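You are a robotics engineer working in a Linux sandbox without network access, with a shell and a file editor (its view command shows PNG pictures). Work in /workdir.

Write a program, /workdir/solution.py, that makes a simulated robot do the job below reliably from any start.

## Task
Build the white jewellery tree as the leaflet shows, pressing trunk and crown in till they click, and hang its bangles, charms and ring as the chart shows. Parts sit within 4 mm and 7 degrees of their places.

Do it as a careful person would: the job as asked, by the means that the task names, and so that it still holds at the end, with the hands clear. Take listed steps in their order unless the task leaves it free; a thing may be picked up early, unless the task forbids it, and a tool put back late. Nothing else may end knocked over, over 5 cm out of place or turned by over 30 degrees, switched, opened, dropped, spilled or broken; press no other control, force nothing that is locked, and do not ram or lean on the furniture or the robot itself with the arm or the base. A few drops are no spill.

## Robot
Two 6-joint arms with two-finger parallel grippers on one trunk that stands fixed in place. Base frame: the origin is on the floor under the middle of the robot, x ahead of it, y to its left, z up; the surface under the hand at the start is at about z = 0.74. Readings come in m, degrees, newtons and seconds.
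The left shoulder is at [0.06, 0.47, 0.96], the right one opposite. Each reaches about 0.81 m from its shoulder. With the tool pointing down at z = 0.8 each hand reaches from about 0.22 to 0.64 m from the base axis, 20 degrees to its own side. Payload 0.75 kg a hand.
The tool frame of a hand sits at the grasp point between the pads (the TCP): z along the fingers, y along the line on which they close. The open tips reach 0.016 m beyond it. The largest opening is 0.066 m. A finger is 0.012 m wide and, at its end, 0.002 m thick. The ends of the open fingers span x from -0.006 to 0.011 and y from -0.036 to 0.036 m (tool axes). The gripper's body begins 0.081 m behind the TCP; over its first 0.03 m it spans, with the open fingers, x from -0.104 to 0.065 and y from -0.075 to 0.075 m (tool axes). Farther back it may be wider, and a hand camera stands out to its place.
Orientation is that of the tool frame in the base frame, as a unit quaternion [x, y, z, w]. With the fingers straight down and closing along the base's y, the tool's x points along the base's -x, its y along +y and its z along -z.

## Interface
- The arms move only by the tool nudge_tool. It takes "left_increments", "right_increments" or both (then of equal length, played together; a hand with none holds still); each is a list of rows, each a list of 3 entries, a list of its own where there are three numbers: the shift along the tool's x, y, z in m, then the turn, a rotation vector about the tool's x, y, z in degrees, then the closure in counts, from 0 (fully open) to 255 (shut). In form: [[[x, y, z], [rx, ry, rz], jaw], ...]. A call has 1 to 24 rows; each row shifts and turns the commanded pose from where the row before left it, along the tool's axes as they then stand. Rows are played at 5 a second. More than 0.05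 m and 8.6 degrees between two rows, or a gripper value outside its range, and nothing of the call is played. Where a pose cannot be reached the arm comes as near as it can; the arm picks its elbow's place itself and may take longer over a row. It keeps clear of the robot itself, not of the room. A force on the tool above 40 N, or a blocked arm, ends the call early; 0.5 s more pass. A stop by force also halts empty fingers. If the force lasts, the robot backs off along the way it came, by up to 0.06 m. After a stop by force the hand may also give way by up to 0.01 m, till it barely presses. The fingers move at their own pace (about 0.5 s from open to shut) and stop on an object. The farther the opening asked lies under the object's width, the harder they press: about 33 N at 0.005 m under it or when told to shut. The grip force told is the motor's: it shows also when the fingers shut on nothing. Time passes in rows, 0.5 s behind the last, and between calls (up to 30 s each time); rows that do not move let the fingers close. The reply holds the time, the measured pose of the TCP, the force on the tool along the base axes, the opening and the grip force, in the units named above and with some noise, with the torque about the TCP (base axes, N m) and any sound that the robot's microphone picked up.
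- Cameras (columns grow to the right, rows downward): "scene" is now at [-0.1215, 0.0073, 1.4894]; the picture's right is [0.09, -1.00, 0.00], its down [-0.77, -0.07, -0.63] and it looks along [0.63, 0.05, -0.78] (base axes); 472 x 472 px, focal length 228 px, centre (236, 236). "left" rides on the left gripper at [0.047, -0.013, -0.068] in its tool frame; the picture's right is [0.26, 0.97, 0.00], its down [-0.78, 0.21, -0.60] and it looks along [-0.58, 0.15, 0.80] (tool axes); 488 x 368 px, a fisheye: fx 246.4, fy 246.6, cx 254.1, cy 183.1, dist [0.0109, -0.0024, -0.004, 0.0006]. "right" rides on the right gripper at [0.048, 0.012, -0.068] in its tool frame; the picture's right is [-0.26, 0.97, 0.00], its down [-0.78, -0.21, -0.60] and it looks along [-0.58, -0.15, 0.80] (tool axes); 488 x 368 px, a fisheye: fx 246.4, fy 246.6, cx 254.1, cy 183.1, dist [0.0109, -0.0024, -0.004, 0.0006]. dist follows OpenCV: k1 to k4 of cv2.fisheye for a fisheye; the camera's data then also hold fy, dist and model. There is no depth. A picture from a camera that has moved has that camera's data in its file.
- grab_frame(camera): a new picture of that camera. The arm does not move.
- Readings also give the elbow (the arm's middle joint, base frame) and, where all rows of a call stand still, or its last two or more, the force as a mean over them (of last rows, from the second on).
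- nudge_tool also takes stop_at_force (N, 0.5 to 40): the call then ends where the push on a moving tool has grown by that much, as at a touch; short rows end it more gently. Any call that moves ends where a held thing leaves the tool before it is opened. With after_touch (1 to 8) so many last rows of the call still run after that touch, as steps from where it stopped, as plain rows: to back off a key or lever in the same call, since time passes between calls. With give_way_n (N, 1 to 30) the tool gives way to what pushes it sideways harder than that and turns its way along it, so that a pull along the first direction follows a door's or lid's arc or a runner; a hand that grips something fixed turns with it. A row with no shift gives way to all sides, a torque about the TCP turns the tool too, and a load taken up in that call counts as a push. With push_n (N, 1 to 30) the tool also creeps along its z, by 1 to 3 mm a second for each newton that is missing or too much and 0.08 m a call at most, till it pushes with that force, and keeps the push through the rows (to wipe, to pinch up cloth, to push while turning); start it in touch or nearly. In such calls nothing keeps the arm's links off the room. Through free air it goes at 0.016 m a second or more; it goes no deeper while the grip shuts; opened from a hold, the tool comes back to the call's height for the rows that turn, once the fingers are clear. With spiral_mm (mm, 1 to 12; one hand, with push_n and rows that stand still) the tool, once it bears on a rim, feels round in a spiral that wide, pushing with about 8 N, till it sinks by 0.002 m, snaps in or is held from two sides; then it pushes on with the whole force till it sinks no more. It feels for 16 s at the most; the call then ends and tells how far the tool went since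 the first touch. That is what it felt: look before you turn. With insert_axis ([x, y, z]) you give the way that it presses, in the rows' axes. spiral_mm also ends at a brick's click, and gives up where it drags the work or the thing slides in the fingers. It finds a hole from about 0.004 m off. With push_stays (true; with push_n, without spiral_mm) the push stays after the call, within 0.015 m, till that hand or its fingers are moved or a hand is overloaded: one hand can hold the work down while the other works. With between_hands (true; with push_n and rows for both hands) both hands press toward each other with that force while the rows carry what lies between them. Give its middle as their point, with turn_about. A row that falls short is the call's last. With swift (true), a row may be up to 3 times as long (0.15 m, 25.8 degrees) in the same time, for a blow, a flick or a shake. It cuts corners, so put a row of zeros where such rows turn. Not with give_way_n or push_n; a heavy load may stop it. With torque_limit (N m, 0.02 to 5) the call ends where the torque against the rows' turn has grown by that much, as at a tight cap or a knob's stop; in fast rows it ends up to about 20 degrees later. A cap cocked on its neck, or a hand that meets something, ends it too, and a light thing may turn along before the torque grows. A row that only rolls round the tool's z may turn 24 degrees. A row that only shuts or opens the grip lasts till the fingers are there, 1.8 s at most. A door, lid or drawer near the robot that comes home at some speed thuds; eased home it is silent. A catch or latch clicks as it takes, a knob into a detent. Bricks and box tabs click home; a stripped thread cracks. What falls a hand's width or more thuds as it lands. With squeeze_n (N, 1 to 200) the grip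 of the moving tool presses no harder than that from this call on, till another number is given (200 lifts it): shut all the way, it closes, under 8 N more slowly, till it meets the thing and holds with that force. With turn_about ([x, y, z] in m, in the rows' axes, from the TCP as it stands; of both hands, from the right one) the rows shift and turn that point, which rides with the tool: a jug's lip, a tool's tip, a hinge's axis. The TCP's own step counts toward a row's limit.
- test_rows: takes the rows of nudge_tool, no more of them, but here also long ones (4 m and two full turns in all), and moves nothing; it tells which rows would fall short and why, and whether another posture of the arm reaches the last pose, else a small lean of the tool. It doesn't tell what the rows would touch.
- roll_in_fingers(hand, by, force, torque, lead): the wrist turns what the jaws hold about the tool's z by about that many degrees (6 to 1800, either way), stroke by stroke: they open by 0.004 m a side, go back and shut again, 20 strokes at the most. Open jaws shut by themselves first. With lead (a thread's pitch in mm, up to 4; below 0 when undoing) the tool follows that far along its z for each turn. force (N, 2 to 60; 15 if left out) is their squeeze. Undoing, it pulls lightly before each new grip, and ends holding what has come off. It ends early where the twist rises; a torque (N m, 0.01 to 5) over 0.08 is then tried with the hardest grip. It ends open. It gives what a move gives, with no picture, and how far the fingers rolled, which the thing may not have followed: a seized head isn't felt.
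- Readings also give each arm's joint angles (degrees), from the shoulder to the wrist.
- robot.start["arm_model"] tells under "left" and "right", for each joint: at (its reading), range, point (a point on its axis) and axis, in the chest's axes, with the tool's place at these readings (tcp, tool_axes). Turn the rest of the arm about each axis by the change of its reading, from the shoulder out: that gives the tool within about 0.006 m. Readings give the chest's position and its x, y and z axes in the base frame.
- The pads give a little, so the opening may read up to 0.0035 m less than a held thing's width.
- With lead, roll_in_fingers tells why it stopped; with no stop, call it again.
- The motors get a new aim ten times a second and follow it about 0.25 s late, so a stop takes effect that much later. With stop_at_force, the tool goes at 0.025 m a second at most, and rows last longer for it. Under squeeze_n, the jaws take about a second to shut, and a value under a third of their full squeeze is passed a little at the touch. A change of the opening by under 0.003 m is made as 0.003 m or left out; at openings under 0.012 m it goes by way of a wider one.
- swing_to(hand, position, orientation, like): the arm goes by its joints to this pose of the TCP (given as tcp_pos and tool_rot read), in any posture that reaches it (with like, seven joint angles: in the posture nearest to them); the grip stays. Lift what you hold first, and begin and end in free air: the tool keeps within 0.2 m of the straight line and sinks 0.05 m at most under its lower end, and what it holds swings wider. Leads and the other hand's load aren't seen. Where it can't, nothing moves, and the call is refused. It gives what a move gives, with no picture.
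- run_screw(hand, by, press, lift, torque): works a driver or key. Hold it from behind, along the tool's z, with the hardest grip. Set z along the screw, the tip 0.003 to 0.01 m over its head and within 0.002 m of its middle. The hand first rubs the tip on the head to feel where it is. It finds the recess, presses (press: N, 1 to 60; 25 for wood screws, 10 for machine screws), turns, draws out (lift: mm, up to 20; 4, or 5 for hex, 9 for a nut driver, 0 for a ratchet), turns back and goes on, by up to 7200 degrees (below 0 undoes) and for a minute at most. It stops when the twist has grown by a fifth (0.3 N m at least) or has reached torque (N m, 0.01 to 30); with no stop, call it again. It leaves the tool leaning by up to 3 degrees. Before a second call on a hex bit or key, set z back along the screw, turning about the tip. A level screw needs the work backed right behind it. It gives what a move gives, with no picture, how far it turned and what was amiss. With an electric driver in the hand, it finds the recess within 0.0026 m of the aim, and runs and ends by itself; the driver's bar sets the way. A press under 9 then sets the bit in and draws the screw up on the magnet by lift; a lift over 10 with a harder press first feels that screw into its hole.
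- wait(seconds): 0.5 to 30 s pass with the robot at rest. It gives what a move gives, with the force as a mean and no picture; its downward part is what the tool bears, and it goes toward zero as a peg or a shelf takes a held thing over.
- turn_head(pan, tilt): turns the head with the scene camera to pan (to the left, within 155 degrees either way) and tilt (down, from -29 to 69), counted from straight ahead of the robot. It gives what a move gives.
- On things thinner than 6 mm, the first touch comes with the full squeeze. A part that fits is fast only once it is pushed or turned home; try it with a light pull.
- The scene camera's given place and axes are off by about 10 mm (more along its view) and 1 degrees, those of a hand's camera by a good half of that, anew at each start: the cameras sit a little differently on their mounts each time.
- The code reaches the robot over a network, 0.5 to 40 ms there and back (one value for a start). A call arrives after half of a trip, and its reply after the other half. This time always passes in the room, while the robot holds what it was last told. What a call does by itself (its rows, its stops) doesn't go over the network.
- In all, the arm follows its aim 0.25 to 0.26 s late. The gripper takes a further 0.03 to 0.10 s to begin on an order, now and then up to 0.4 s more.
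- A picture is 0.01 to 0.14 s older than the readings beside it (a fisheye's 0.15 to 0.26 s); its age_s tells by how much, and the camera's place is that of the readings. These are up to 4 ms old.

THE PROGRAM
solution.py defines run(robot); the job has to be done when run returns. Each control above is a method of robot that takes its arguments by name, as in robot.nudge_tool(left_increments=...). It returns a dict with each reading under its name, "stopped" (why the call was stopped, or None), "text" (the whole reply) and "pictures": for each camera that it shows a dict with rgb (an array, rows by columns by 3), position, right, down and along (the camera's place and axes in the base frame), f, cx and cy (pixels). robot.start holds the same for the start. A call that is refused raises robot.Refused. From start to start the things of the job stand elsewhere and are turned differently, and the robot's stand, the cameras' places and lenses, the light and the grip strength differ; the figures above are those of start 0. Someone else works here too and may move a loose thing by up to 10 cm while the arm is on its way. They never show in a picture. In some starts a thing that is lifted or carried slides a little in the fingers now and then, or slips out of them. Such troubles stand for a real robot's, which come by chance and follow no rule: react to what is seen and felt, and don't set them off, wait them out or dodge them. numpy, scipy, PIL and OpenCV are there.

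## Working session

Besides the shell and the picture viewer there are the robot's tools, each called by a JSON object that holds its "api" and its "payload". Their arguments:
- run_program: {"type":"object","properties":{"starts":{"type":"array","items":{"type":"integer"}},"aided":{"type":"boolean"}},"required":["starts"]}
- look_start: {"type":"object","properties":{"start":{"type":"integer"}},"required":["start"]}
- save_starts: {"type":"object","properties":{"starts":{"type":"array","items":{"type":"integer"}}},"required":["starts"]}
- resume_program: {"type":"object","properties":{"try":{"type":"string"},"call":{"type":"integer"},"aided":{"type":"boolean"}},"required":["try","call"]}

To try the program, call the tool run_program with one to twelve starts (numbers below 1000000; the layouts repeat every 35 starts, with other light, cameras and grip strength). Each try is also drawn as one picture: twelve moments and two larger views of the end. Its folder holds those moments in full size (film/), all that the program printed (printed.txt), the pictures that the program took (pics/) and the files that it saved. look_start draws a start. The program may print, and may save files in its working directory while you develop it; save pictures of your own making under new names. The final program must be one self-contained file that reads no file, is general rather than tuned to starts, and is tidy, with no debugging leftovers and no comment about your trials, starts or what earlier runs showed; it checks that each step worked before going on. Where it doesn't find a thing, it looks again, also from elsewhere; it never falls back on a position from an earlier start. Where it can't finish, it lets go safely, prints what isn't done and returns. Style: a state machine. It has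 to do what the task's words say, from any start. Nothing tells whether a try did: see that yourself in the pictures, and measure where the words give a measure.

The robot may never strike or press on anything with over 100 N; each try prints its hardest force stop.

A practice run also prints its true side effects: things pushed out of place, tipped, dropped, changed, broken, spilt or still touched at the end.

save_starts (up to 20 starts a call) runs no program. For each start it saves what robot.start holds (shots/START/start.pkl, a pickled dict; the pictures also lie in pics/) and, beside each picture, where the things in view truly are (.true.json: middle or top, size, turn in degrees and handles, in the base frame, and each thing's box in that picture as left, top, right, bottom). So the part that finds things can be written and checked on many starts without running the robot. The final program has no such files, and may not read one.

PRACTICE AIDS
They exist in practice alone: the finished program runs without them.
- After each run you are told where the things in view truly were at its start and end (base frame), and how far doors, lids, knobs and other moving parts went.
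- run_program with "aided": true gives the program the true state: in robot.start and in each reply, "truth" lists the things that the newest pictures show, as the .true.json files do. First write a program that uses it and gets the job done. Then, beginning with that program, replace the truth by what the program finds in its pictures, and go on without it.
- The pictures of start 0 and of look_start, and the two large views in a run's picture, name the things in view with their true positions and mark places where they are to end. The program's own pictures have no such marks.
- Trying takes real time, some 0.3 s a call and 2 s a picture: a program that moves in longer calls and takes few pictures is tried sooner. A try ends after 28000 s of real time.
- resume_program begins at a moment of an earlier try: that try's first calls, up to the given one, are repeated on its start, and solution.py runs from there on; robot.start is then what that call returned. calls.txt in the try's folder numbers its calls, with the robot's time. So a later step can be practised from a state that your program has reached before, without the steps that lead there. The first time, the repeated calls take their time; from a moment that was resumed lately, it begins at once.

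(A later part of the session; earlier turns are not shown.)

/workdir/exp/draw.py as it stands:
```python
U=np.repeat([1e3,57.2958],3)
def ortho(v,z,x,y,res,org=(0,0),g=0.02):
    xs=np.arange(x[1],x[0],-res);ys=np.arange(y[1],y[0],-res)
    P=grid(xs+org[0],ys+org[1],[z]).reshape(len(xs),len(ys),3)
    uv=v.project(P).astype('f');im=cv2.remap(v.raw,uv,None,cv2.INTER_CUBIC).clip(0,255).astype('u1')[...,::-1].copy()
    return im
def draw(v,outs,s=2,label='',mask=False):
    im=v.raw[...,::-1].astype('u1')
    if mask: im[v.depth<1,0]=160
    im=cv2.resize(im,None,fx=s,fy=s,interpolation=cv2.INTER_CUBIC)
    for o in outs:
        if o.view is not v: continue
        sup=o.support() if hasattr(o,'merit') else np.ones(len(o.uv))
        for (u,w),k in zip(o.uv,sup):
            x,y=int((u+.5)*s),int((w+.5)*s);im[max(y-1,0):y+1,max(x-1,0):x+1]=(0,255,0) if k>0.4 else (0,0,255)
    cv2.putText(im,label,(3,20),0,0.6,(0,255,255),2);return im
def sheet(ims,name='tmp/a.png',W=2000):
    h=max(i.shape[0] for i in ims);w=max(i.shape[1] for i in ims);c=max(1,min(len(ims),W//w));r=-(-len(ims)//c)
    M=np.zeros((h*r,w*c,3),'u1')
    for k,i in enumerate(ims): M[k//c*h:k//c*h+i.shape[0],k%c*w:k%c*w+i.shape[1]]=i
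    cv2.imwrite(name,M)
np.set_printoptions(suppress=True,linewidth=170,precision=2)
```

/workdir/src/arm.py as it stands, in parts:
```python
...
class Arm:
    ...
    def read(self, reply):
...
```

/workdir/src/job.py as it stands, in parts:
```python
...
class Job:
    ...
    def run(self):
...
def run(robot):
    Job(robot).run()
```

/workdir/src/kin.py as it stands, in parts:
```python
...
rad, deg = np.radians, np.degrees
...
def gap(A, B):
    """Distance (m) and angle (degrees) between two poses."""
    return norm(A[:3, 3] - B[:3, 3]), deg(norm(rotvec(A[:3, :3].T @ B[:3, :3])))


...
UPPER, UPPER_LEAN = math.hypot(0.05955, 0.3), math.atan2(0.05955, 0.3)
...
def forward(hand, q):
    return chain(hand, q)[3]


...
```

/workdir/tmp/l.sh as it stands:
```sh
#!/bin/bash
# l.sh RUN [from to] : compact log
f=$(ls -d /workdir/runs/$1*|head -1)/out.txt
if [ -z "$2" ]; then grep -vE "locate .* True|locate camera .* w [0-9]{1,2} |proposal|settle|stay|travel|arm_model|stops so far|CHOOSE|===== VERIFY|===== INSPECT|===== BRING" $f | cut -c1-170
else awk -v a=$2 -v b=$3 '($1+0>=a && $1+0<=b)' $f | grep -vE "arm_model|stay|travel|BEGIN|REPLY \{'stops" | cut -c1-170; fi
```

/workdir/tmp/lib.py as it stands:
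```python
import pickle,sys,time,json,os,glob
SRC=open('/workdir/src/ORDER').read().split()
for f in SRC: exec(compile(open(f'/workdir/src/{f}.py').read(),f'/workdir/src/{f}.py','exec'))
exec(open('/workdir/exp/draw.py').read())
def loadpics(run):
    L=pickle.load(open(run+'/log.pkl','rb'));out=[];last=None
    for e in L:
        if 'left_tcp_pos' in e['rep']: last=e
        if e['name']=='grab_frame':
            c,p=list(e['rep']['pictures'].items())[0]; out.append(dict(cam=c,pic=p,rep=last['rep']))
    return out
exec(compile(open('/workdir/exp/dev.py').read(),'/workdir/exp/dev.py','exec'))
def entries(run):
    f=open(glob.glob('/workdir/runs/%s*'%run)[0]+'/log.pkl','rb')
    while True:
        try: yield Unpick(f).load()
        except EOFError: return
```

View /workdir/tmp/a.png

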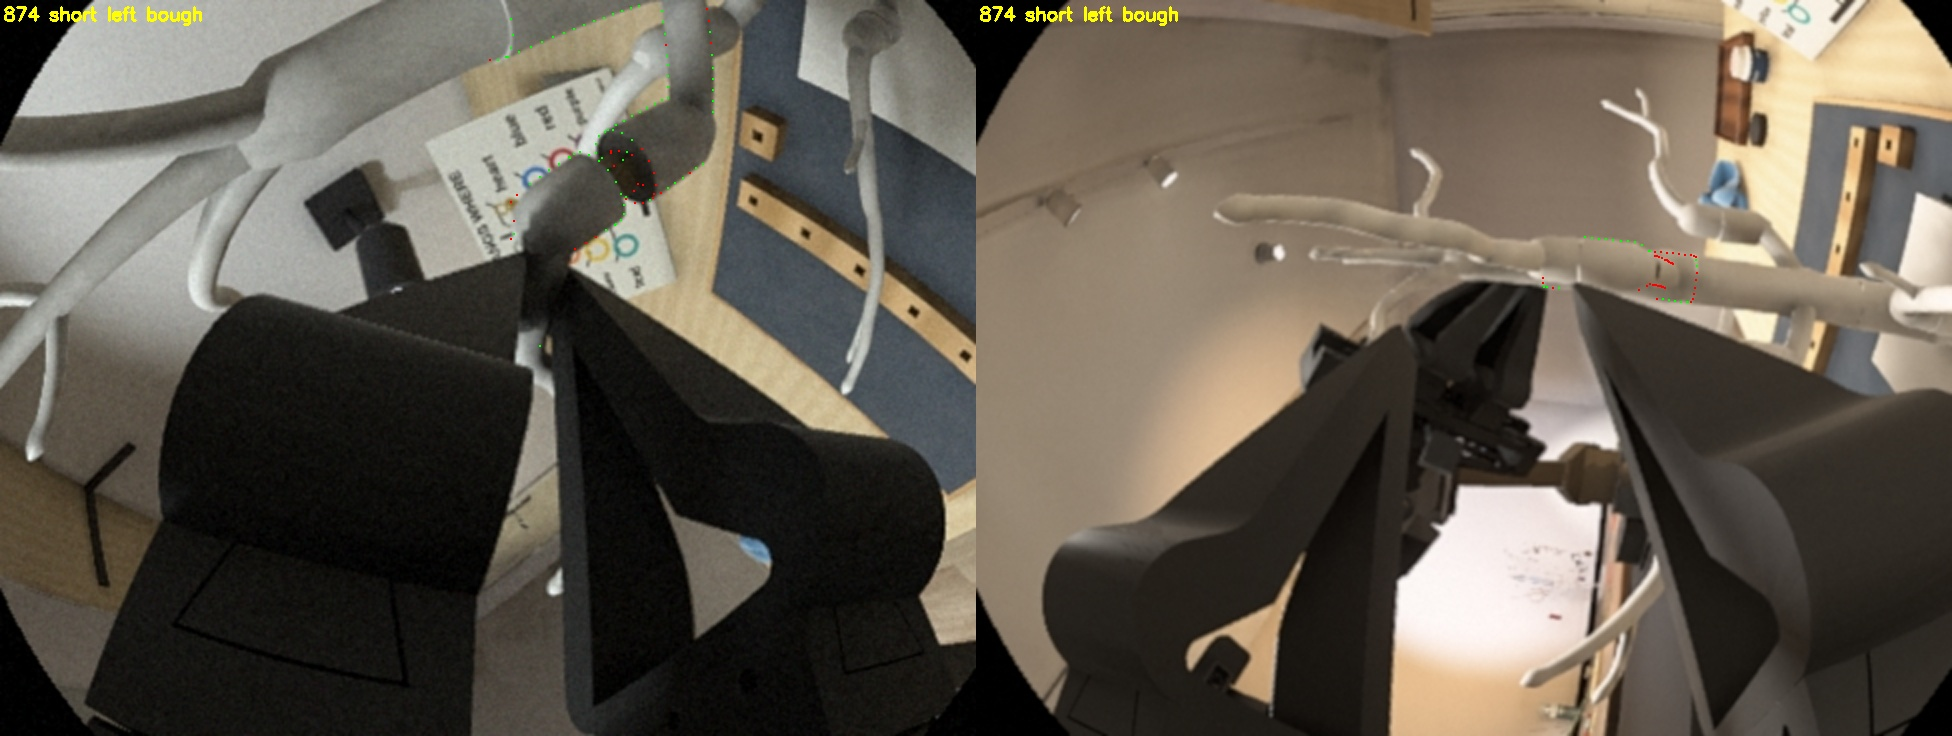

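```bash
cd /workdir; tmp/l.sh 022_start38 881 896 | grep -E "settle" | cut -c18-170; for d in runs/019_* runs/014_*; do echo $d $(stat -c '%y' $d/c0000.pkl | cut -c12-19) $(stat -c '%y' $d/out.txt | cut -c12-19) $(stat -c '%y' $d/film.png | cut -c12-19); done;  tmp/l.sh 022_start38 1225 1300 | grep -E "purple|SETBACK|grip|plan" | cut -c1-150
```

```text
e left [-0.37 -0.9  -2.99 -1.04  0.44  0.13] step [-0.28 -0.11  0.  ] got [-0.23 -0.29 -0.08] lead [-0.17 -2.45  0.17  0.09 -0.29 -0.02] [0. 0. 0.]
e left [-0.54 -0.9  -2.99 -0.65  0.39 -0.87] step [-0.31 -1.09  1.96] got [-0.41 -1.49  2.  ] lead [-0.05 -2.13  0.09 -0.16  0.13 -0.16] [0. 0. 0.]
e left [-0.35 -0.01 -3.    0.5   0.93 -0.82] step [-0.25  0.    0.  ] got [-0.21 -0.31  0.09] lead [-0.18 -1.82 -0.   -0.04  0.12 -0.38] [0. 0. 0.]
e left [-0.17 -0.21 -3.   -0.29  0.46  1.27] step [-0.25  0.    0.  ] got [-0.21 -0.24  0.09] lead [-0.19 -1.58 -0.09  0.12 -0.01 -0.43] [0. 0. 0.]
e left [-0.88 -0.59 -3.    0.37  0.89 -3.34] step [-0.64 -2.62  4.57] got [-0.6  -2.96  4.6 ] lead [-0.19 -2.19  0.09  0.02  0.11 -0.76] [0. 0. 0.]
e left [ 0.6  -0.98 -3.   -1.96 -0.89  5.21] step [ 0.79  3.34 -4.98] got [ 0.73  2.95 -5.38] lead [ 0.17 -0.34 -0.2  -0.02 -0.08  0.17] [0. 0. 0.]
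runs/019_start17 17:38:47 17:40:56 00:00:00
runs/019_start18 17:38:47 17:40:21 00:00:00
runs/019_start24 17:38:37 17:40:52 00:00:00
runs/019_start27 17:38:37 17:40:30 00:00:00
runs/019_start28 17:38:37 17:40:55 00:00:00
runs/019_start4 17:38:49 17:40:58 00:00:00
runs/019_start7 17:38:37 17:41:06 00:00:00
runs/019_start8 17:38:48 17:40:49 00:00:00
runs/014_start13 15:31:14 15:36:39 00:00:00
runs/014_start16 15:31:13 15:40:01 00:00:00
runs/014_start6 15:31:14 15:39:48 00:00:00
1226 1605.2 locate purple bangle blur 1.8 share 0.53 w 47 fill 0.73 True  [-0.12  1.3  -0.51  1.88  1.38  0.01] [0.33 0.68 0.21 0.36 0.26 2.24]
1228 1607.0 locate purple bangle blur 2.3 share 0.42 w 51 fill 0.67 True  [ 0.08  0.52 -1.08  1.98  0.86  0.  ] [0.25 0.66 0.21 0.33 0.25 2.45]
1231 1611.0 grip right 0.0112 0.012 32.1 [-8.36 30.31  0.  ]
1231 1611.0 ===== DRAW purple bangle wall 2360 cpu 203
1233 1613.8 ===== INSPECT purple bangle wall 2363 cpu 203
1234 1613.8 locate purple bangle blur 6.0 share 0.32 w 35 fill 0.65 True  [ 0.84 -1.94 -1.04  3.44  0.53  0.53] [0.22 0.67 0.16 0.36 0.31 3.21]
1234 1613.8 ===== HAND_OVER purple bangle wall 2364 cpu 203
1238 1624.4 locate purple bangle blur 3.2 share 0.54 w 35 fill 0.83 True  [-0.37 -0.43  2.55 -6.04 -3.19 -0.79] [0.22 0.48 0.17 0.29 0.32 1.54]
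1241 1632.2 locate purple bangle blur 1.8 share 0.37 w 55 fill 0.49 True  [ 0.64  1.   -0.07 -1.82  0.76 -0.01] [0.75 0.42 0.32 0.35 0.24 1.83]
1243 1634.0 locate purple bangle blur 2.3 share 0.33 w 61 fill 0.41 True  [ 0.94 -0.5  -0.2  -0.13  0.23  0.01] [0.68 0.38 0.31 0.28 0.2  2.09]
1247 1639.0 grip left 0.0112 0.012 32.1 [31.5  0.   0. ]
1250 1643.4 ===== INSPECT purple bangle wall 2394 cpu 205
1251 1643.4 locate purple bangle blur 6.0 share 0.30 w 35 fill 0.43 True  [ 0.52  2.76 -0.52 -1.13  0.63 -3.53] [1.36 0.28 0.26 0.5  0.28 3.21]
1251 1643.4 ===== BRING purple bangle wall 2395 cpu 206
1261 1673.5 ===== HANG purple bangle wall 2421 cpu 208
1263 1673.5 locate purple bangle blur 1.4 share 0.33 w 112 fill 0.30 True  [-2.36 -2.6   0.44  1.7  -0.54  3.75] [0.37 0.16 0.12 0.3  0.17 1.62]
1267 1676.0 locate purple bangle blur 1.5 share 0.30 w 113 fill 0.27 True  [-0.25  0.03  0.12  0.05 -0.02  0.02] [0.35 0.16 0.12 0.32 0.18 1.53]
1270 1678.4 locate purple bangle blur 1.6 share 0.28 w 122 fill 0.27 False  [-0.47  0.    0.11  0.11  0.09  0.3 ] [0.32 0.14 0.14 0.32 0.19 1.52]
1270 1678.4 SETBACK HANG the purple bangle is not seen in the hand
1270 1678.4 ===== RECOVER purple bangle wall 2430 cpu 209
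1274 1684.0 ===== INSPECT purple bangle wall 2435 cpu 209
1275 1684.0 locate purple bangle blur 6.0 share 0.47 w 40 fill 0.42 True  [ 0.29 -0.22 -0.12 -0.12  0.04  0.47] [0.95 0.28 0.19 0.36 0.22 3.04]
1275 1684.0 ===== BRING purple bangle wall 2436 cpu 210
1277 1688.1 ===== HANG purple bangle wall 2439 cpu 210
1279 1688.1 locate purple bangle blur 1.5 share 0.28 w 112 fill 0.33 False  [-0.44  0.18  0.09 -0.06 -0.03 -0.26] [0.37 0.17 0.12 0.32 0.18 1.54]
1279 1688.1 SETBACK HANG the purple bangle is not seen in the hand
1279 1688.1 ===== RECOVER purple bangle wall 2441 cpu 211
1280 1690.0 ===== INSPECT purple bangle wall 2442 cpu 211
1281 1690.0 locate purple bangle blur 6.0 share 0.40 w 39 fill 0.38 True  [ 0.07  0.12 -0.04 -0.25  0.08 -0.2 ] [1.06 0.28 0.21 0.37 0.23 3.06]
1281 1690.0 ===== BRING purple bangle wall 2443 cpu 211
1283 1695.0 ===== HANG purple bangle wall 2447 cpu 211
1285 1695.0 locate purple bangle blur 1.3 share 0.38 w 97 fill 0.33 True  [ 0.08  0.04 -0.02 -0.05 -0.03 -0.13] [0.41 0.17 0.13 0.32 0.18 1.54]
1287 1695.0 locate purple bangle blur 1.3 share 0.37 w 98 fill 0.32 True  [ 0.01 -0.1   0.    0.05 -0.03  0.16] [0.37 0.16 0.13 0.32 0.18 1.54]
1290 1698.1 locate purple bangle blur 1.3 share 0.40 w 99 fill 0.39 True  [-0.24  0.1   0.09  0.09  0.02  0.23] [0.38 0.16 0.15 0.34 0.19 1.54]
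1293 1700.9 locate purple bangle blur 1.5 share 0.44 w 103 fill 0.44 True  [-0.19 -0.34 -0.03 -0.21  0.04  0.26] [0.39 0.16 0.12 0.28 0.17 1.53]
1295 1703.8 ===== RELEASE purple bangle wall 2461 cpu 214
1299 1709.1 ===== VERIFY purple bangle wall 2464 cpu 214
```

```bash
cd /workdir; cat src/vision.py; python3 - <<'E'
import cv2,glob,numpy as np
ims=[cv2.imread(glob.glob('runs/022_start38/v%04d_purple*'%n)[0]) for n in (1270,)]
cv2.imwrite('tmp/a.png',np.vstack(ims))
E
```

```text
# ---------------------------------------------------------------- pictures

HUES = {GOLD: (41, 9, 0.5), RED: (353, 9, 0.55), ORANGE: (18, 7, 0.62), YELLOW: (46, 9, 0.58),
        GREEN: (130, 22, 0.35), TEAL: (176, 14, 0.4), BLUE: (214, 12, 0.52), PURPLE: (312, 22, 0.35)}


def likeness(rgb, material):
    """How much white-balanced colours look like a material (0 to 1)."""
    if material == ANY:
        return np.ones(rgb.shape[:-1], np.float32)
    r, g, b = np.moveaxis(rgb + 6, -1, 0)
    value = (r + g + b) / 3 - 6
    if material == LIGHT:
        return ramp(value, 85, 120)
    if material in HUES:
        hue, spread, least = HUES[material]
        hsv = cv2.cvtColor(np.float32(rgb + 2).reshape(-1, 1, 3), cv2.COLOR_RGB2HSV).reshape(rgb.shape)
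        return (ramp(np.abs((hsv[..., 0] - hue + 180) % 360 - 180), 1.6 * spread, 0.8 * spread)
                * ramp(hsv[..., 1], least - 0.1, least + 0.05) * ramp(hsv[..., 2], 15, 35))
    warmth, plain = np.log(r / b), ramp(np.abs(np.log(g * g / (r * b))), 0.3, 0.15)
    if material == WOOD:
        return plain * ramp(warmth, 0.12, 0.3)
    if material == SILVER:
        return plain * ramp(warmth, 0.5, 0.3) * ramp(warmth, -0.25, -0.1)
    return plain * ramp(warmth, 0.30, 0.17) * ramp(warmth, -0.2, -0.08) * ramp(value, 35, 60)


def sample_image(image, uv):
    shape = uv.shape[:-1]
    flat = uv.reshape(-1, 2).astype(np.float32)
    width = 512
    padded = np.zeros((len(flat) // width + 1) * width * 2, np.float32).reshape(-1, 2)
    padded[:len(flat)] = flat
    got = cv2.remap(image, padded.reshape(-1, width, 2), None, cv2.INTER_LINEAR,
                    borderMode=cv2.BORDER_REPLICATE)
    return got.reshape((-1,) + image.shape[2:])[:len(flat)].reshape(shape + image.shape[2:])


class View:
    """One picture, its lens and the frame of its camera."""

    def __init__(self, picture, node=None, balance=(1, 1, 1)):
        self.raw = np.asarray(picture["rgb"], np.uint8)
        self.focal = np.array([picture["f"], picture.get("fy", picture["f"])], float)
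        self.centre = np.array([picture["cx"], picture["cy"]], float) - 0.5
        self.dist = np.array(picture["dist"], float) if picture.get("model") == "fisheye" else None
        self.told = pose(picture["position"], frame(picture["along"], picture["right"]))
        self.node = node or Node(self.told)
        self.size = np.array(self.raw.shape[1::-1])
        self.clear = np.zeros(self.raw.shape[:2], np.uint8)
        self.clear[2:-2, 2:-2] = 1
        if self.dist is not None:
            v, u = np.indices(self.clear.shape)
            self.clear[np.hypot(u - self.centre[0], v - self.centre[1]) > 1.02 * self.focal[0]] = 0
        self.depth = 9 * np.float32(self.clear)
        self.set_balance(balance)

    def set_balance(self, balance):
        self.balance = balance
        self.rgb = cv2.GaussianBlur(np.float32(self.raw), (0, 0), 0.6) * np.float32(balance)
        self._oriented, self._tints = {}, {}

    @property
    def eye(self):
        return self.node.T[:3, 3]

    def tint(self, material):
        if material not in self._tints:
            self._tints[material] = likeness(self.rgb, material)
        return self._tints[material]

    def cover(self, corners):
        """Note that the convex hull of some points of the robot blocks the view."""
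        local = apply(inv(self.node.T), corners)
        a, b = np.triu_indices(len(local), 1)
        s = np.linspace(0, 1, 9)[:, None, None]
        local = (local[a] + s * (local[b] - local[a])).reshape(-1, 3)
        local = local[local[:, 2] > 0.1 * norm(local, axis=1)]
        if len(local) > 2:
            rim = unit(local[cv2.convexHull(np.float32(local[:, :2] / local[:, 2:]), returnPoints=False)[:, 0]])
            rim = np.swapaxes(rim + s * (np.roll(rim, -1, 0) - rim), 0, 1).reshape(-1, 3)
            mask, polygon = np.zeros_like(self.clear), [np.int32(np.rint(self.pixels(rim)))]
            cv2.polylines(cv2.fillPoly(mask, polygon, 1), polygon, True, 1, 5)
            self.depth[mask > 0] = np.minimum(self.depth[mask > 0], np.median(norm(local, axis=1)) - 0.03)

    def pixels(self, local):
        """Picture places of points given in the camera's frame."""
        if self.dist is None:
            return local[..., :2] / np.maximum(local[..., 2:], 1e-3) * self.focal + self.centre
        r = np.hypot(local[..., 0], local[..., 1]) + 1e-12
        a = np.arctan2(r, local[..., 2])
        s, k = np.minimum(a * a, 1.7), self.dist
        bent = a * (1 + s * (k[0] + s * (k[1] + s * (k[2] + s * k[3]))))
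        return local[..., :2] * (bent / r)[..., None] * self.focal + self.centre

    def project(self, points):
        return self.pixels(apply(inv(self.node.T), points))

    def cells(self, uv):
        """Row and column indices of picture places, held within the picture."""
        at = np.clip(np.rint(uv), 0, self.size - 1).astype(np.intp)
        return at[..., 1], at[..., 0]

    def shows(self, uv, distance):
        """Whether the view is free of the robot at these places, as far as a distance."""
        return self.depth[self.cells(uv)] > distance

    def sees(self, points, farthest):
        distance = norm(points - self.eye, axis=-1)
        return self.shows(self.project(points), distance) & (distance < farthest)

    def oriented(self, blur):
        """Nearness to an edge, for each of eight directions of its normal."""
        if blur not in self._oriented:
            level = np.log(self.rgb + 25)
            gx, gy = cv2.Sobel(level, -1, 1, 0) / 8, cv2.Sobel(level, -1, 0, 1) / 8
            maps = []
            for turn in np.arange(8) * np.pi / 8:
                c, s = np.float32(np.cos(turn)), np.float32(np.sin(turn))
                across, along = gx * c + gy * s, gy * c - gx * s
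                e = np.maximum(np.sqrt(dot(across, across)) - 1.5 * np.sqrt(dot(along, along)) - 0.01, 0)
                e = e / (e + 0.08) * (self.depth > 0.1)
                if blur > 1:
                    e = cv2.dilate(e, np.ones((3, 3), np.uint8), iterations=int(blur) // 2)
                maps.append(cv2.GaussianBlur(e, (0, 0), 0.6 * blur))
            self._oriented[blur] = np.array(maps)
        return self._oriented[blur]


class Outline:
    """The samples of one body's outline that one view should show."""

    def __init__(self, view, body, occluders):
        self.view, self.body = view, body
        camera = view.node.T
        relative = inv(camera) @ body.T
        rows, R = body.shape.samples, relative[:3, :3].T
        centre, tangent, radius = apply(relative, rows[:, 0:3]), rows[:, 3:6] @ R, rows[:, 12]
        aside = cross(tangent, centre)
        reach = norm(aside, axis=1) + 1e-9
        aside /= reach[:, None]
        sine = np.clip(np.abs(radius) / reach, 0, 0.9)
        point = (centre + aside * (radius * np.sqrt(1 - sine ** 2))[:, None]
                 + cross(tangent, aside) * (np.abs(radius) * sine)[:, None])
        out = rows[:, 6:9] @ R + aside * np.sign(radius)[:, None]
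        uv, distance = view.pixels(point), norm(point, axis=1)
        facing = dot(rows[:, 9:12] @ R, point) / distance
        keep = (view.shows(uv, distance) & (point[:, 2] > 0.005) & (sine < 0.8)
                & np.where(rows[:, 15], facing * dot(out, point) < 0, facing <= -0.1 * norm(rows[:, 9:12], axis=1)))
        if keep.any():
            keep[keep] = ~hidden(camera[:3, 3], apply(camera, point[keep]), occluders)
        rows, point, tangent, out = rows[keep], point[keep], tangent[keep], out[keep]
        self.index, self.uv, self.distance = np.flatnonzero(keep), uv[keep], distance[keep]
        self.points = apply(camera, point)
        slope = (view.pixels(point[:, None] + 1e-6 * np.eye(3)) - self.uv[:, None]) / 1e-6
        run = np.einsum("ni,nij->nj", tangent, slope)
        self.normal = unit(run[:, ::-1] * [1, -1])
        self.normal *= np.where(np.einsum("ni,nij,nj->n", out, slope, self.normal) < 0, -1, 1)[:, None]
        self.gradient = np.einsum("nij,nj->ni", slope, self.normal) @ camera[:3, :3].T
        self.weight = np.minimum(norm(run, axis=1) * rows[:, 13] / 5, 1)
        self.material = rows[:, 14].astype(int)

    def find_edges(self, reach, most=4):
        """Offsets (px) and merits of the likeliest edges along each sample's normal."""
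        view, steps = self.view, np.arange(-reach - 1.5, reach + 1.6, 0.5)
        line = self.uv[:, None] + steps[:, None] * self.normal[:, None]
        beside = (self.normal[:, ::-1] * [1, -1])[:, None]
        colour = sample_image(view.rgb, np.array([line - beside, line, line + beside])).mean(0)
        change = norm(colour[:, 2:] - colour[:, :-2], axis=2)
        before, here, after = change[:, :-2], change[:, 1:-1], change[:, 2:]
        contrast = np.maximum(here - 1.5, 0) / (colour[:, 2:-2].mean(2) + 25)
        inside, fitting = colour[:, np.maximum(np.arange(len(steps) - 4) - 1, 0)], np.zeros_like(here)
        for material in np.unique(self.material):
            fitting[self.material == material] = likeness(inside[self.material == material], material)
        peak = (here >= before) & (here > after) & view.shows(line[:, 2:-2], self.distance[:, None])
        merit = peak * contrast ** 2 / (contrast ** 2 + 0.07 ** 2) * (0.15 + 0.85 * fitting)
        place = steps[2:-2] + 0.25 * (before - after) / np.minimum(before - 2 * here + after, -1e-6)
        best, self.filled = np.argsort(-merit, axis=1)[:, :most], fitting[:, fitting.shape[1] // 2]
        self.merit = np.take_along_axis(merit, best, 1)
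        self.offset = np.clip(np.take_along_axis(place, best, 1), -reach - 2, reach + 2)
        return self

    def slopes(self, node):
        """How the samples move along their normals as the node moves in its own axes."""
        sign = (node in self.body.lineage()) - (node in self.view.node.lineage())
        if not sign:
            return np.zeros((len(self.uv), 6))
        T = node.T
        return sign * np.hstack([self.gradient @ T[:3, :3],
                                 cross(self.points - T[:3, 3], self.gradient) @ T[:3, :3]])

    def support(self, within=1.0):
        """For each sample, how well an edge bears it out (0 to 1)."""
        return (self.merit * np.exp(-0.5 * (self.offset / within) ** 2)).max(1)


def assign(offset, merit, moved, spread):
    """Soft choice among each sample's edges: the offset aimed at and the trust in it."""
    share = merit * np.exp(-0.5 * ((offset - moved[:, None]) / spread) ** 2)
    total = share.sum(1)
    return (share * offset).sum(1) / (total + 1e-9), total / (total + 0.15)


def fit(pairs, free, occluders, reaches, start=None, noise=0.7):
    """Move the free nodes till the outlines of (view, body) pairs lie on edges.

    Each node's pose and covariance at the call are its prior; the first may start a
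    step away from there. Gives the outlines at the end and the nodes' joint covariance.
    """
    priors = [inv(node.local if node.expected is None else inv(node.parent.T) @ node.expected) for node in free]
    if start is not None:
        free[0].local = free[0].local @ untwist(start)
    stiffness = np.zeros((6 * len(free),) * 2)
    for k, node in enumerate(free):
        stiffness[6 * k:6 * k + 6, 6 * k:6 * k + 6] = np.linalg.inv(node.cov)
    outlines, normal = [], stiffness
    for reach in reaches:
        outlines = [o.find_edges(reach) for o in (Outline(v, b, occluders) for v, b in pairs) if len(o.uv)]
        if not outlines:
            break
        J = np.vstack([np.hstack([o.slopes(node) for node in free]) for o in outlines])
        offset, merit = np.vstack([o.offset for o in outlines]), np.vstack([o.merit for o in outlines])
        weight = np.concatenate([o.weight for o in outlines])
        pull = stiffness @ np.concatenate([twist(p @ node.local) for p, node in zip(priors, free)])
        step = np.zeros(6 * len(free))
        for spread in np.geomspace(reach / 2, max(0.5, reach / 6), 8):
            aim, trust = assign(offset, merit, J @ step, spread)
            w = weight * trust / max(noise, 0.7 * spread) ** 2
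            normal = (J.T * w) @ J + stiffness
            step = np.linalg.solve(normal, J.T @ (w * aim) - pull)
        for k, node in enumerate(free):
            node.local = node.local @ untwist(step[6 * k:])
        for o, moved in zip(outlines, np.split(J @ step, np.cumsum([len(o.uv) for o in outlines]))):
            o.offset -= moved[:, None]
            o.uv = o.uv + moved[:, None] * o.normal
    return outlines, np.linalg.inv(normal)


def agreement(outlines, body=None, view=None):
    """The share of the outlines that edges bear out, and their weight."""
    chosen = [o for o in outlines if body in (None, o.body) and view in (None, o.view)]
    total = sum(o.weight.sum() for o in chosen)
    return sum((o.weight * o.support()).sum() for o in chosen) / (total + 1e-6), total


def filling(outlines, body=None):
    """The share of the outlines that have the right colour on their inner side."""
    chosen = [o for o in outlines if body in (None, o.body)]
    return sum(o.weight @ o.filled for o in chosen) / (sum(o.weight.sum() for o in chosen) + 1e-6)


def direction_bins(normal):
    return np.rint(np.arctan2(normal[..., 1], normal[..., 0]) * 8 / np.pi).astype(np.intp) % 8


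def search(outlines, node, steps, blur):
    """Edge scores of the outlines for each of many small steps of one node."""
    score = np.zeros(len(steps))
    for o in outlines:
        sign = (node in o.body.lineage()) - (node in o.view.node.lineage())
        if not sign or not len(o.uv):
            continue
        every = max(1, len(o.uv) // 150)
        local = apply(inv(node.T), o.points[::every])
        moved = local + sign * (steps[:, None, :3] + cross(steps[:, None, 3:], local[None]))
        cells = o.view.cells(o.view.pixels(apply(inv(o.view.node.T) @ node.T, moved)))
        score += every * o.view.oriented(blur)[(direction_bins(o.normal[::every]),) + cells] @ o.weight[::every]
    return score
```

View /workdir/tmp/a.png

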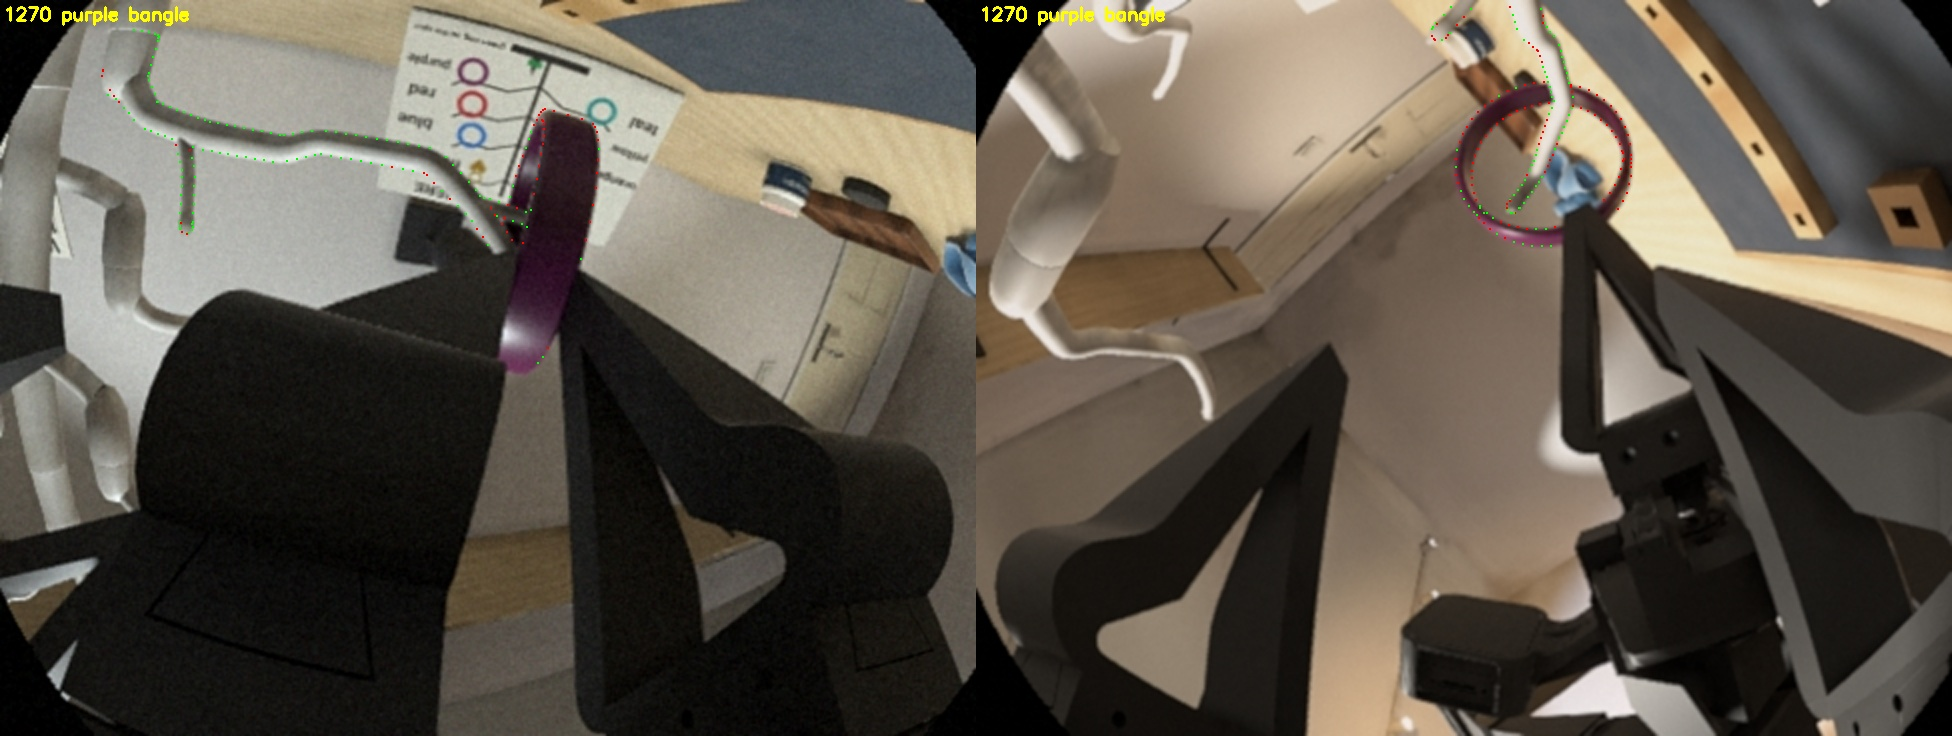

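```bash
cd /workdir; cp -r src tmp/src_ctx7
export OMP_NUM_THREADS=1 OPENBLAS_NUM_THREADS=1; for r in 020_start28 022_start38 022_start45; do awk '/=====/{if(s=="INSERT")printf "%s:%d ",p,n; s=$4;p=substr($5,1,1) substr($6,1,1);n=0} $3=="at"{n++}' runs/$r/out.txt; echo;  awk '/=====/{if(s=="DRAW"&&n)printf "%s:%d ",p,n; s=$4;p=substr($5,1,1) substr($6,1,1);n=0} $3=="drawn"{n++}' runs/$r/out.txt; echo; awk '/=====/{T[s]+=$2-t;t=$2;s=$4} END{for(k in T)printf "%s %d, ",k,T[k]}' runs/$r/out.txt; echo; done
cat > tmp/x.py <<'E'
exec(open('tmp/lib.py').read())
import re
def lead(q,h):
    fore=q[1]+q[2];hand=np.sin(fore)*np.cos(q[4])+np.cos(fore)*np.sin(q[4])*np.cos(q[3])
    load=np.array([0,.52*np.sin(q[1]+UPPER_LEAN)+.36*np.sin(fore)+.12*hand,.75*np.sin(fore)+.25*hand])
    return rad([0,-.13,0]-np.array([0,1.81,.49])*load+h*([.15,.38,.3]+np.array([0,1.12,.27])*abs(load)))
E=[]
for run in('020_start28','022_start38','022_start45'):
    for l in open('runs/%s/out.txt'%run):
        if ' travel ' in l:
            v=[np.array(x.split(),float) for x in re.findall(r'\[(.*?)\]',l)];h=l.split()[3]
            q=rad(v[0]);got=q+rad(v[1]);pred=q+np.r_[rad(v[3])-lead(q,v[2]),0,0,0]
            E.append((gap(forward(h,q),forward(h,got))[0]*1e3,gap(forward(h,pred),forward(h,got))[0]*1e3,int(l.split()[0]),int(run[-2:])))
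E=np.array(E);print(np.percentile(E[:,:2],[50,80,90,95,98],axis=0).T);print(E[np.argsort(-E[:,1])[:24]].round().astype(int).tolist())
E
python3 tmp/x.py
```

```text
lt:7 mt:26 mt:26 mt:26 mt:26 mt:26 mt:6 st:6 cw:7 lr:7 ll:15 mr:9 ml:2 ml:6 ml:0 ml:0 ml:9 sr:11 sl:26 sw:9 

 0, RELEASE 62, RECOVER 65, CHOOSE 0, BEGIN 25, BRING 224, HAND_OVER 265, INSPECT 15, PICK 273, INSERT 481, FIND 432, VERIFY 0, SURVEY 96, PRESS 13, 
lt:6 sw:8 mt:7 st:7 cw:10 lr:8 ll:7 mr:9 ml:9 sr:6 sl:23 sl:26 sl:19 sw:9 
sw:8 st:4 cw:13 lr:3 ll:4 mr:16 ml:7 sr:4 sl:14 sw:3 
SET_DOWN 32,  0, RELEASE 113, RECOVER 157, CHOOSE 0, BEGIN 25, DRAW 170, HAND_OVER 340, BRING 344, HANG 97, INSPECT 26, PICK 418, INSERT 270, FIND 513, VERIFY 30, SURVEY 221, PRESS 12, 
lt:7 mt:6 st:4 cw:8 sw:8 lr:10 ll:10 mr:9 ml:10 sr:7 sl:8 sw:14 
cw:14 sw:10 lr:3 ll:4 mr:3 ml:4 sr:4 sl:6 sw:6 
 0, RELEASE 126, REVIEW 28, RECOVER 7, CHOOSE 0, BEGIN 25, DRAW 133, BRING 427, HAND_OVER 169, HANG 158, INSPECT 40, PICK 417, INSERT 180, FIND 261, VERIFY 19, SURVEY 80, PRESS 12, 
[[ 2.34  4.09  5.83  9.37 18.99]
 [ 1.67  2.57  3.26  3.97 18.5 ]]
[[39, 49, 1473, 38], [41, 41, 1465, 38], [40, 38, 1172, 28], [24, 38, 1189, 45], [33, 35, 1641, 38], [19, 30, 1127, 45], [25, 26, 1181, 45], [20, 26, 1480, 38], [19, 19, 1119, 45], [11, 14, 991, 45], [3, 12, 988, 45], [9, 12, 886, 28], [11, 11, 99, 28], [4, 8, 1158, 38], [0, 8, 1644, 38], [2, 6, 1440, 45], [1, 5, 1170, 38], [2, 5, 1431, 38], [11, 4, 261, 45], [5, 4, 1070, 45], [4, 4, 992, 38], [10, 4, 1376, 45], [5, 4, 1346, 38], [4, 4, 1076, 45]]
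```

```bash
cd /workdir; cat src/find.py | sed -n '/^def scan/,$p'
```

```text
def scan(scene, box, distance):
    """Look into a box till each place in it has been seen from several sides; gives the views."""
    (x, y, z), arms = np.transpose(box), [arm for arm in scene.arms if not arm.held]
    points = grid(*[np.linspace(low, high, 2 + int((high - low) / 0.04)) for low, high in (x, y)], np.arange(*z, 0.12) + 0.035)
    points = points[scene.solids().from_boxes(points) > 0]
    near, need, views = norm(points[:, None] - points, axis=2) < 0.13, np.full(len(points), 3.0), []
    for arm in arms:
        own = (SIDE[arm.hand] * (points[:, 1] - scene.foot.T[1, 3]) <= 0) | (len(arms) == 1)
        while (near @ (own * need)).max() > 6:
            wanted = near[(near @ (own * need ** 2)).argmax()] & (need > 0)
            view = scene.look_anew(arm, points[wanted], distance, views, height=0.11)
            views += [view] if view else []
            need = np.maximum(need - np.maximum(view.sees(points, 1.6 * distance) if view else 0, 0.5 * wanted), 0)
    for view in views:
        view.set_balance(view.arm.balance)
    return views


def patch(view, body):
    """The pixels that a flat, convex body takes up."""
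    local = apply(inv(view.node.T) @ body.T, body.shape.samples[:, :3])
    rim, mask = np.int32(np.rint(view.pixels(local[local[:, 2] > 0]))), np.zeros_like(view.clear)
    return (cv2.fillPoly(mask, [cv2.convexHull(rim)], 1) if len(rim) else mask) > 0


def trust(scene, view, on_foot):
    """How far each pixel can speak of a missing part: not where it shows something known."""
    known = np.uint8(np.any([patch(view, sign) for sign in scene.signs], 0))
    known[view.cells(view.project(apply(scene.foot.T, scene.foot.shape.samples[:, :3])))] = 1
    known = cv2.dilate(known, np.ones((7, 7), np.uint8))
    beads = scene.solids().beads
    sizes = beads[:, 3] * view.focal[0] / norm(beads[:, :3] - view.eye, axis=1)
    for (u, v), size in zip(np.rint(view.project(beads[:, :3])), sizes):
        cv2.circle(known, (int(u), int(v)), int(size + 2.5), 1, -1)
    return np.where(on_foot, 0.3, 1) * (known == 0)


def standing_out(scene, view, on_foot, material):
    """How much each pixel looks like a material and unlike the ground behind it."""
    ground = cv2.medianBlur(view.raw, 61)
    if on_foot.any():
        white = np.where(on_foot[..., None], view.raw, np.uint8(np.median(view.raw[on_foot], 0)))
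        ground[on_foot] = cv2.medianBlur(white, 31)[on_foot]
    contrast = np.abs(np.log((view.rgb + 20) / (ground * np.float32(view.balance) + 20))).max(2)
    odd = ramp(contrast * (1 + on_foot), 0.06, 0.16) * view.tint(material)
    if material == WHITE:
        uv = view.project(apply(scene.tray.T, grid(range(-145, 150, 15), range(-355, 360, 15), [MAT_TOP]) / 1e3))
        values = view.rgb.mean(2)
        odd *= ramp(values / np.percentile(np.r_[values[view.cells(uv[view.shows(uv, 1.0)])], 40], 35), 1.15, 1.45)
    return cv2.dilate(np.float32(odd), np.ones((3, 3), np.uint8))


class Volume:
    """How well many views agree that each place in and around a box holds some material."""

    CELL = 0.003

    def __init__(self, scene, views, box, material):
        self.low = np.maximum(box[0] - 0.045, [-9, -9, TABLE - 0.006])
        axes = [np.arange(low, high + 0.045, self.CELL, np.float32) for low, high in zip(self.low, box[1])]
        self.points = grid(*axes[::-1])[:, ::-1]
        votes, voters = np.zeros((2, len(self.points)), np.float32)
        for view in views:
            on_foot = patch(view, scene.foot)
            odd, say = standing_out(scene, view, on_foot, material), trust(scene, view, on_foot)
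            say = np.maximum(say, odd * (say > 0))
            local = apply(np.float32(inv(view.node.T)), self.points)
            distance = np.sqrt(dot(local, local))
            near = np.flatnonzero((distance < 0.55) & (local[:, 2] > 0.5 * distance))
            cells = view.cells(view.pixels(local[near]))
            weight = (view.depth[cells] > distance[near]) * say[cells] * ramp(distance[near], 0.6, 0.3)
            votes[near] += weight * odd[cells]
            voters[near] += weight
        self.values = ramp(votes / (voters + 0.7), 0.25, 0.8).reshape([len(axis) for axis in axes[::-1]])

    def leave_out(self, space):
        full = np.flatnonzero(self.values)
        margin = np.clip(space.from_boxes(self.points[full]), 0, 0.005)
        self.values.flat[full[space.from_solids(self.points[full]) < margin]] = 0

    def proposals(self, shape, count):
        """Poses in which a shape fills the volume best."""
        beads = shape.beads[(shape.beads[:, 2] > 0) | (shape.material != WHITE)]
        girth = beads[:, 3] - 0.05 * norm(beads[:, :3] - beads[:, :3].mean(0), axis=1)
        anchor = beads[girth.argmax()]
        inner = beads[:, :3] - anchor[:3]
        halo = (inner[:, None] + (beads[:, None, 3:] + 0.007) * unit(random.normal(size=(len(beads), 20, 3)))).reshape(-1, 3)
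        halo = halo[(norm(halo[:, None] - inner, axis=2) - beads[:, 3]).min(1) > 0.006]
        thick = ndimage.gaussian_filter(self.values, max(1, 0.6 * anchor[3] / self.CELL))
        ridge = np.flatnonzero(thick > np.maximum(0.9 * ndimage.maximum_filter(thick, 5), 0.3 * thick.max()))
        if not len(ridge):
            return []
        ridge = ridge[spread_out(self.points[ridge], 500, 0.004)]
        blurred = ndimage.gaussian_filter(ndimage.maximum_filter(self.values, 3) + self.values, 1.2)
        turns = Rotation.random(8000, random)
        offsets = np.intp(np.rint(turns.as_matrix() @ inner[spread_out(inner, 24)].T / self.CELL))
        offsets = np.einsum("nip,i->pn", offsets, np.array(blurred.strides[::-1]) // blurred.itemsize)
        scores = np.array([blurred.take(cell + offsets, mode="clip").sum(0) for cell in ridge])
        best = np.argpartition(-scores, 3, axis=1)[:, :3]
        places, turns = np.repeat(self.points[ridge], 3, 0), turns[best.ravel()].as_matrix()
        inner, halo = inner[spread_out(inner, 50)], halo[spread_out(halo, 50)]
        probes, weights = np.vstack([inner, halo]), np.r_[np.full(len(inner), 1 / len(inner)), np.full(len(halo), -0.7 / len(halo))]
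        sharp = ndimage.gaussian_filter(self.values, 0.6)
        for values, size, kept in ((blurred, 1, 200), (blurred, 0.6, 60), (sharp, 0.5, 20), (sharp, 0.25, count)):
            scores = np.full(len(places), -np.inf)
            for k in range(min(60, 12000 // len(places))):
                step = random.normal(size=(2, len(places), 3)) * size * (k > 0)
                moved, turned = places + 0.002 * step[0], turns @ Rotation.from_rotvec(0.1 * step[1]).as_matrix()
                cells = (np.moveaxis(turned @ probes.T + (moved - self.low)[..., None], 1, 0) / self.CELL)[::-1]
                tried = ndimage.map_coordinates(values, cells, order=1) @ weights
                better = tried > scores
                places[better], turns[better], scores[better] = moved[better], turned[better], tried[better]
            chosen, bodies = [], np.swapaxes(turns @ inner.T, 1, 2) + places[:, None]
            while len(chosen) < kept and scores.max() > 0.15:
                chosen.append(scores.argmax())
                apart = cKDTree(bodies[chosen[-1]]).query(bodies[:, :12])[0].mean(1)
                scores = scores * np.where(apart < 0.004, 0, np.where(apart < 0.03, 0.8 if kept == count else 0.97, 1))
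            if not chosen:
                return []
            places, turns = places[chosen], turns[chosen]
        return [pose(place, turn) @ pose(-anchor[:3]) for place, turn in zip(places, turns)]


def refit(scene, views, body):
    """Fit a body to the views that show it best; gives the share of its outline that they bear out, or 0."""
    points = apply(body.T, body.shape.samples[:, :3])
    worth = [view.sees(points, 0.7).mean() / norm(points.mean(0) - view.eye) for view in views]
    pairs = [(views[k], body) for k in np.argsort(worth)[-5:]]
    return locate(pairs, [body], [other for other in scene.bodies() if other not in scene.signs + [body]]
                  + [body] * (body in scene.parts), 0.33, 8)


def rebase(scene, views):
    """Place the tray and the foot anew, for they may have been moved."""
    scene.misfits = 0
    for body in (scene.tray, scene.foot):
        refit(scene, views, body.doubt((25, 25, 0), (0, 0, 4)))
        dev.note("REBASE", twist(body.local) * U)
        body.doubt((1, 1, 0.05), (0.02, 0.02, 0.5))


def hunt(scene, views, box):
    """Seek all missing parts in some views of a box."""
    volumes = {}
    for (material, _), alike in itertools.groupby([part for part in scene.parts if not part.found],
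                                                  lambda part: (part.shape.material, type(part))):
        if material not in volumes:
            volumes = {material: Volume(scene, views, box, material)}
        volume, finds = volumes[material], []
        volume.leave_out(scene.solids())
        dev.volumes = getattr(dev, "volumes", [])[-5:] + [volume.values.max(0)]
        for part in alike:
            for T in volume.proposals(part.shape, 5):
                part.parent, part.local = None, T
                part.doubt(0, 0).loosen(2, 4)
                finds.append((refit(scene, views, part), part, part.local, part.cov))
                dev.note("proposal", part.name, (part.middle - scene.tray.T[:3, 3]) * 1e3, part.T[:3, 2], "%.2f" % finds[-1][0])
        for share, part, T, cov in sorted(finds, key=lambda find: -find[0]):
            if share and not part.found:
                part.local, part.cov = T, cov
                part.found = np.mean(scene.solids().from_solids(part.beads[:, :3]) < -0.0025) < 0.2
                dev.note("FOUND", part.name, part.found, "%.2f" % share, (part.middle - scene.tray.T[:3, 3]) * 1e3, part.T[:3, 2])


def examine(scene, part):
    """Look at a part closely from three sides, and note whether it is there."""
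    views, points = [], part.beads[spread_out(part.beads[:, :3], 12), :3]
    arms = sorted([arm for arm in scene.arms if not arm.held], key=lambda arm: norm(SHOULDER[arm.hand] - part.middle))
    for arm in np.repeat(arms, 3):
        view = len(views) < 3 and scene.look_anew(arm, points, 0.15, views)
        views += [view] if view else []
    part.doubt(0, 0).loosen(2.5, 4)
    part.found = bool(views) and refit(scene, views, part) > 0.38
    return part.found
```

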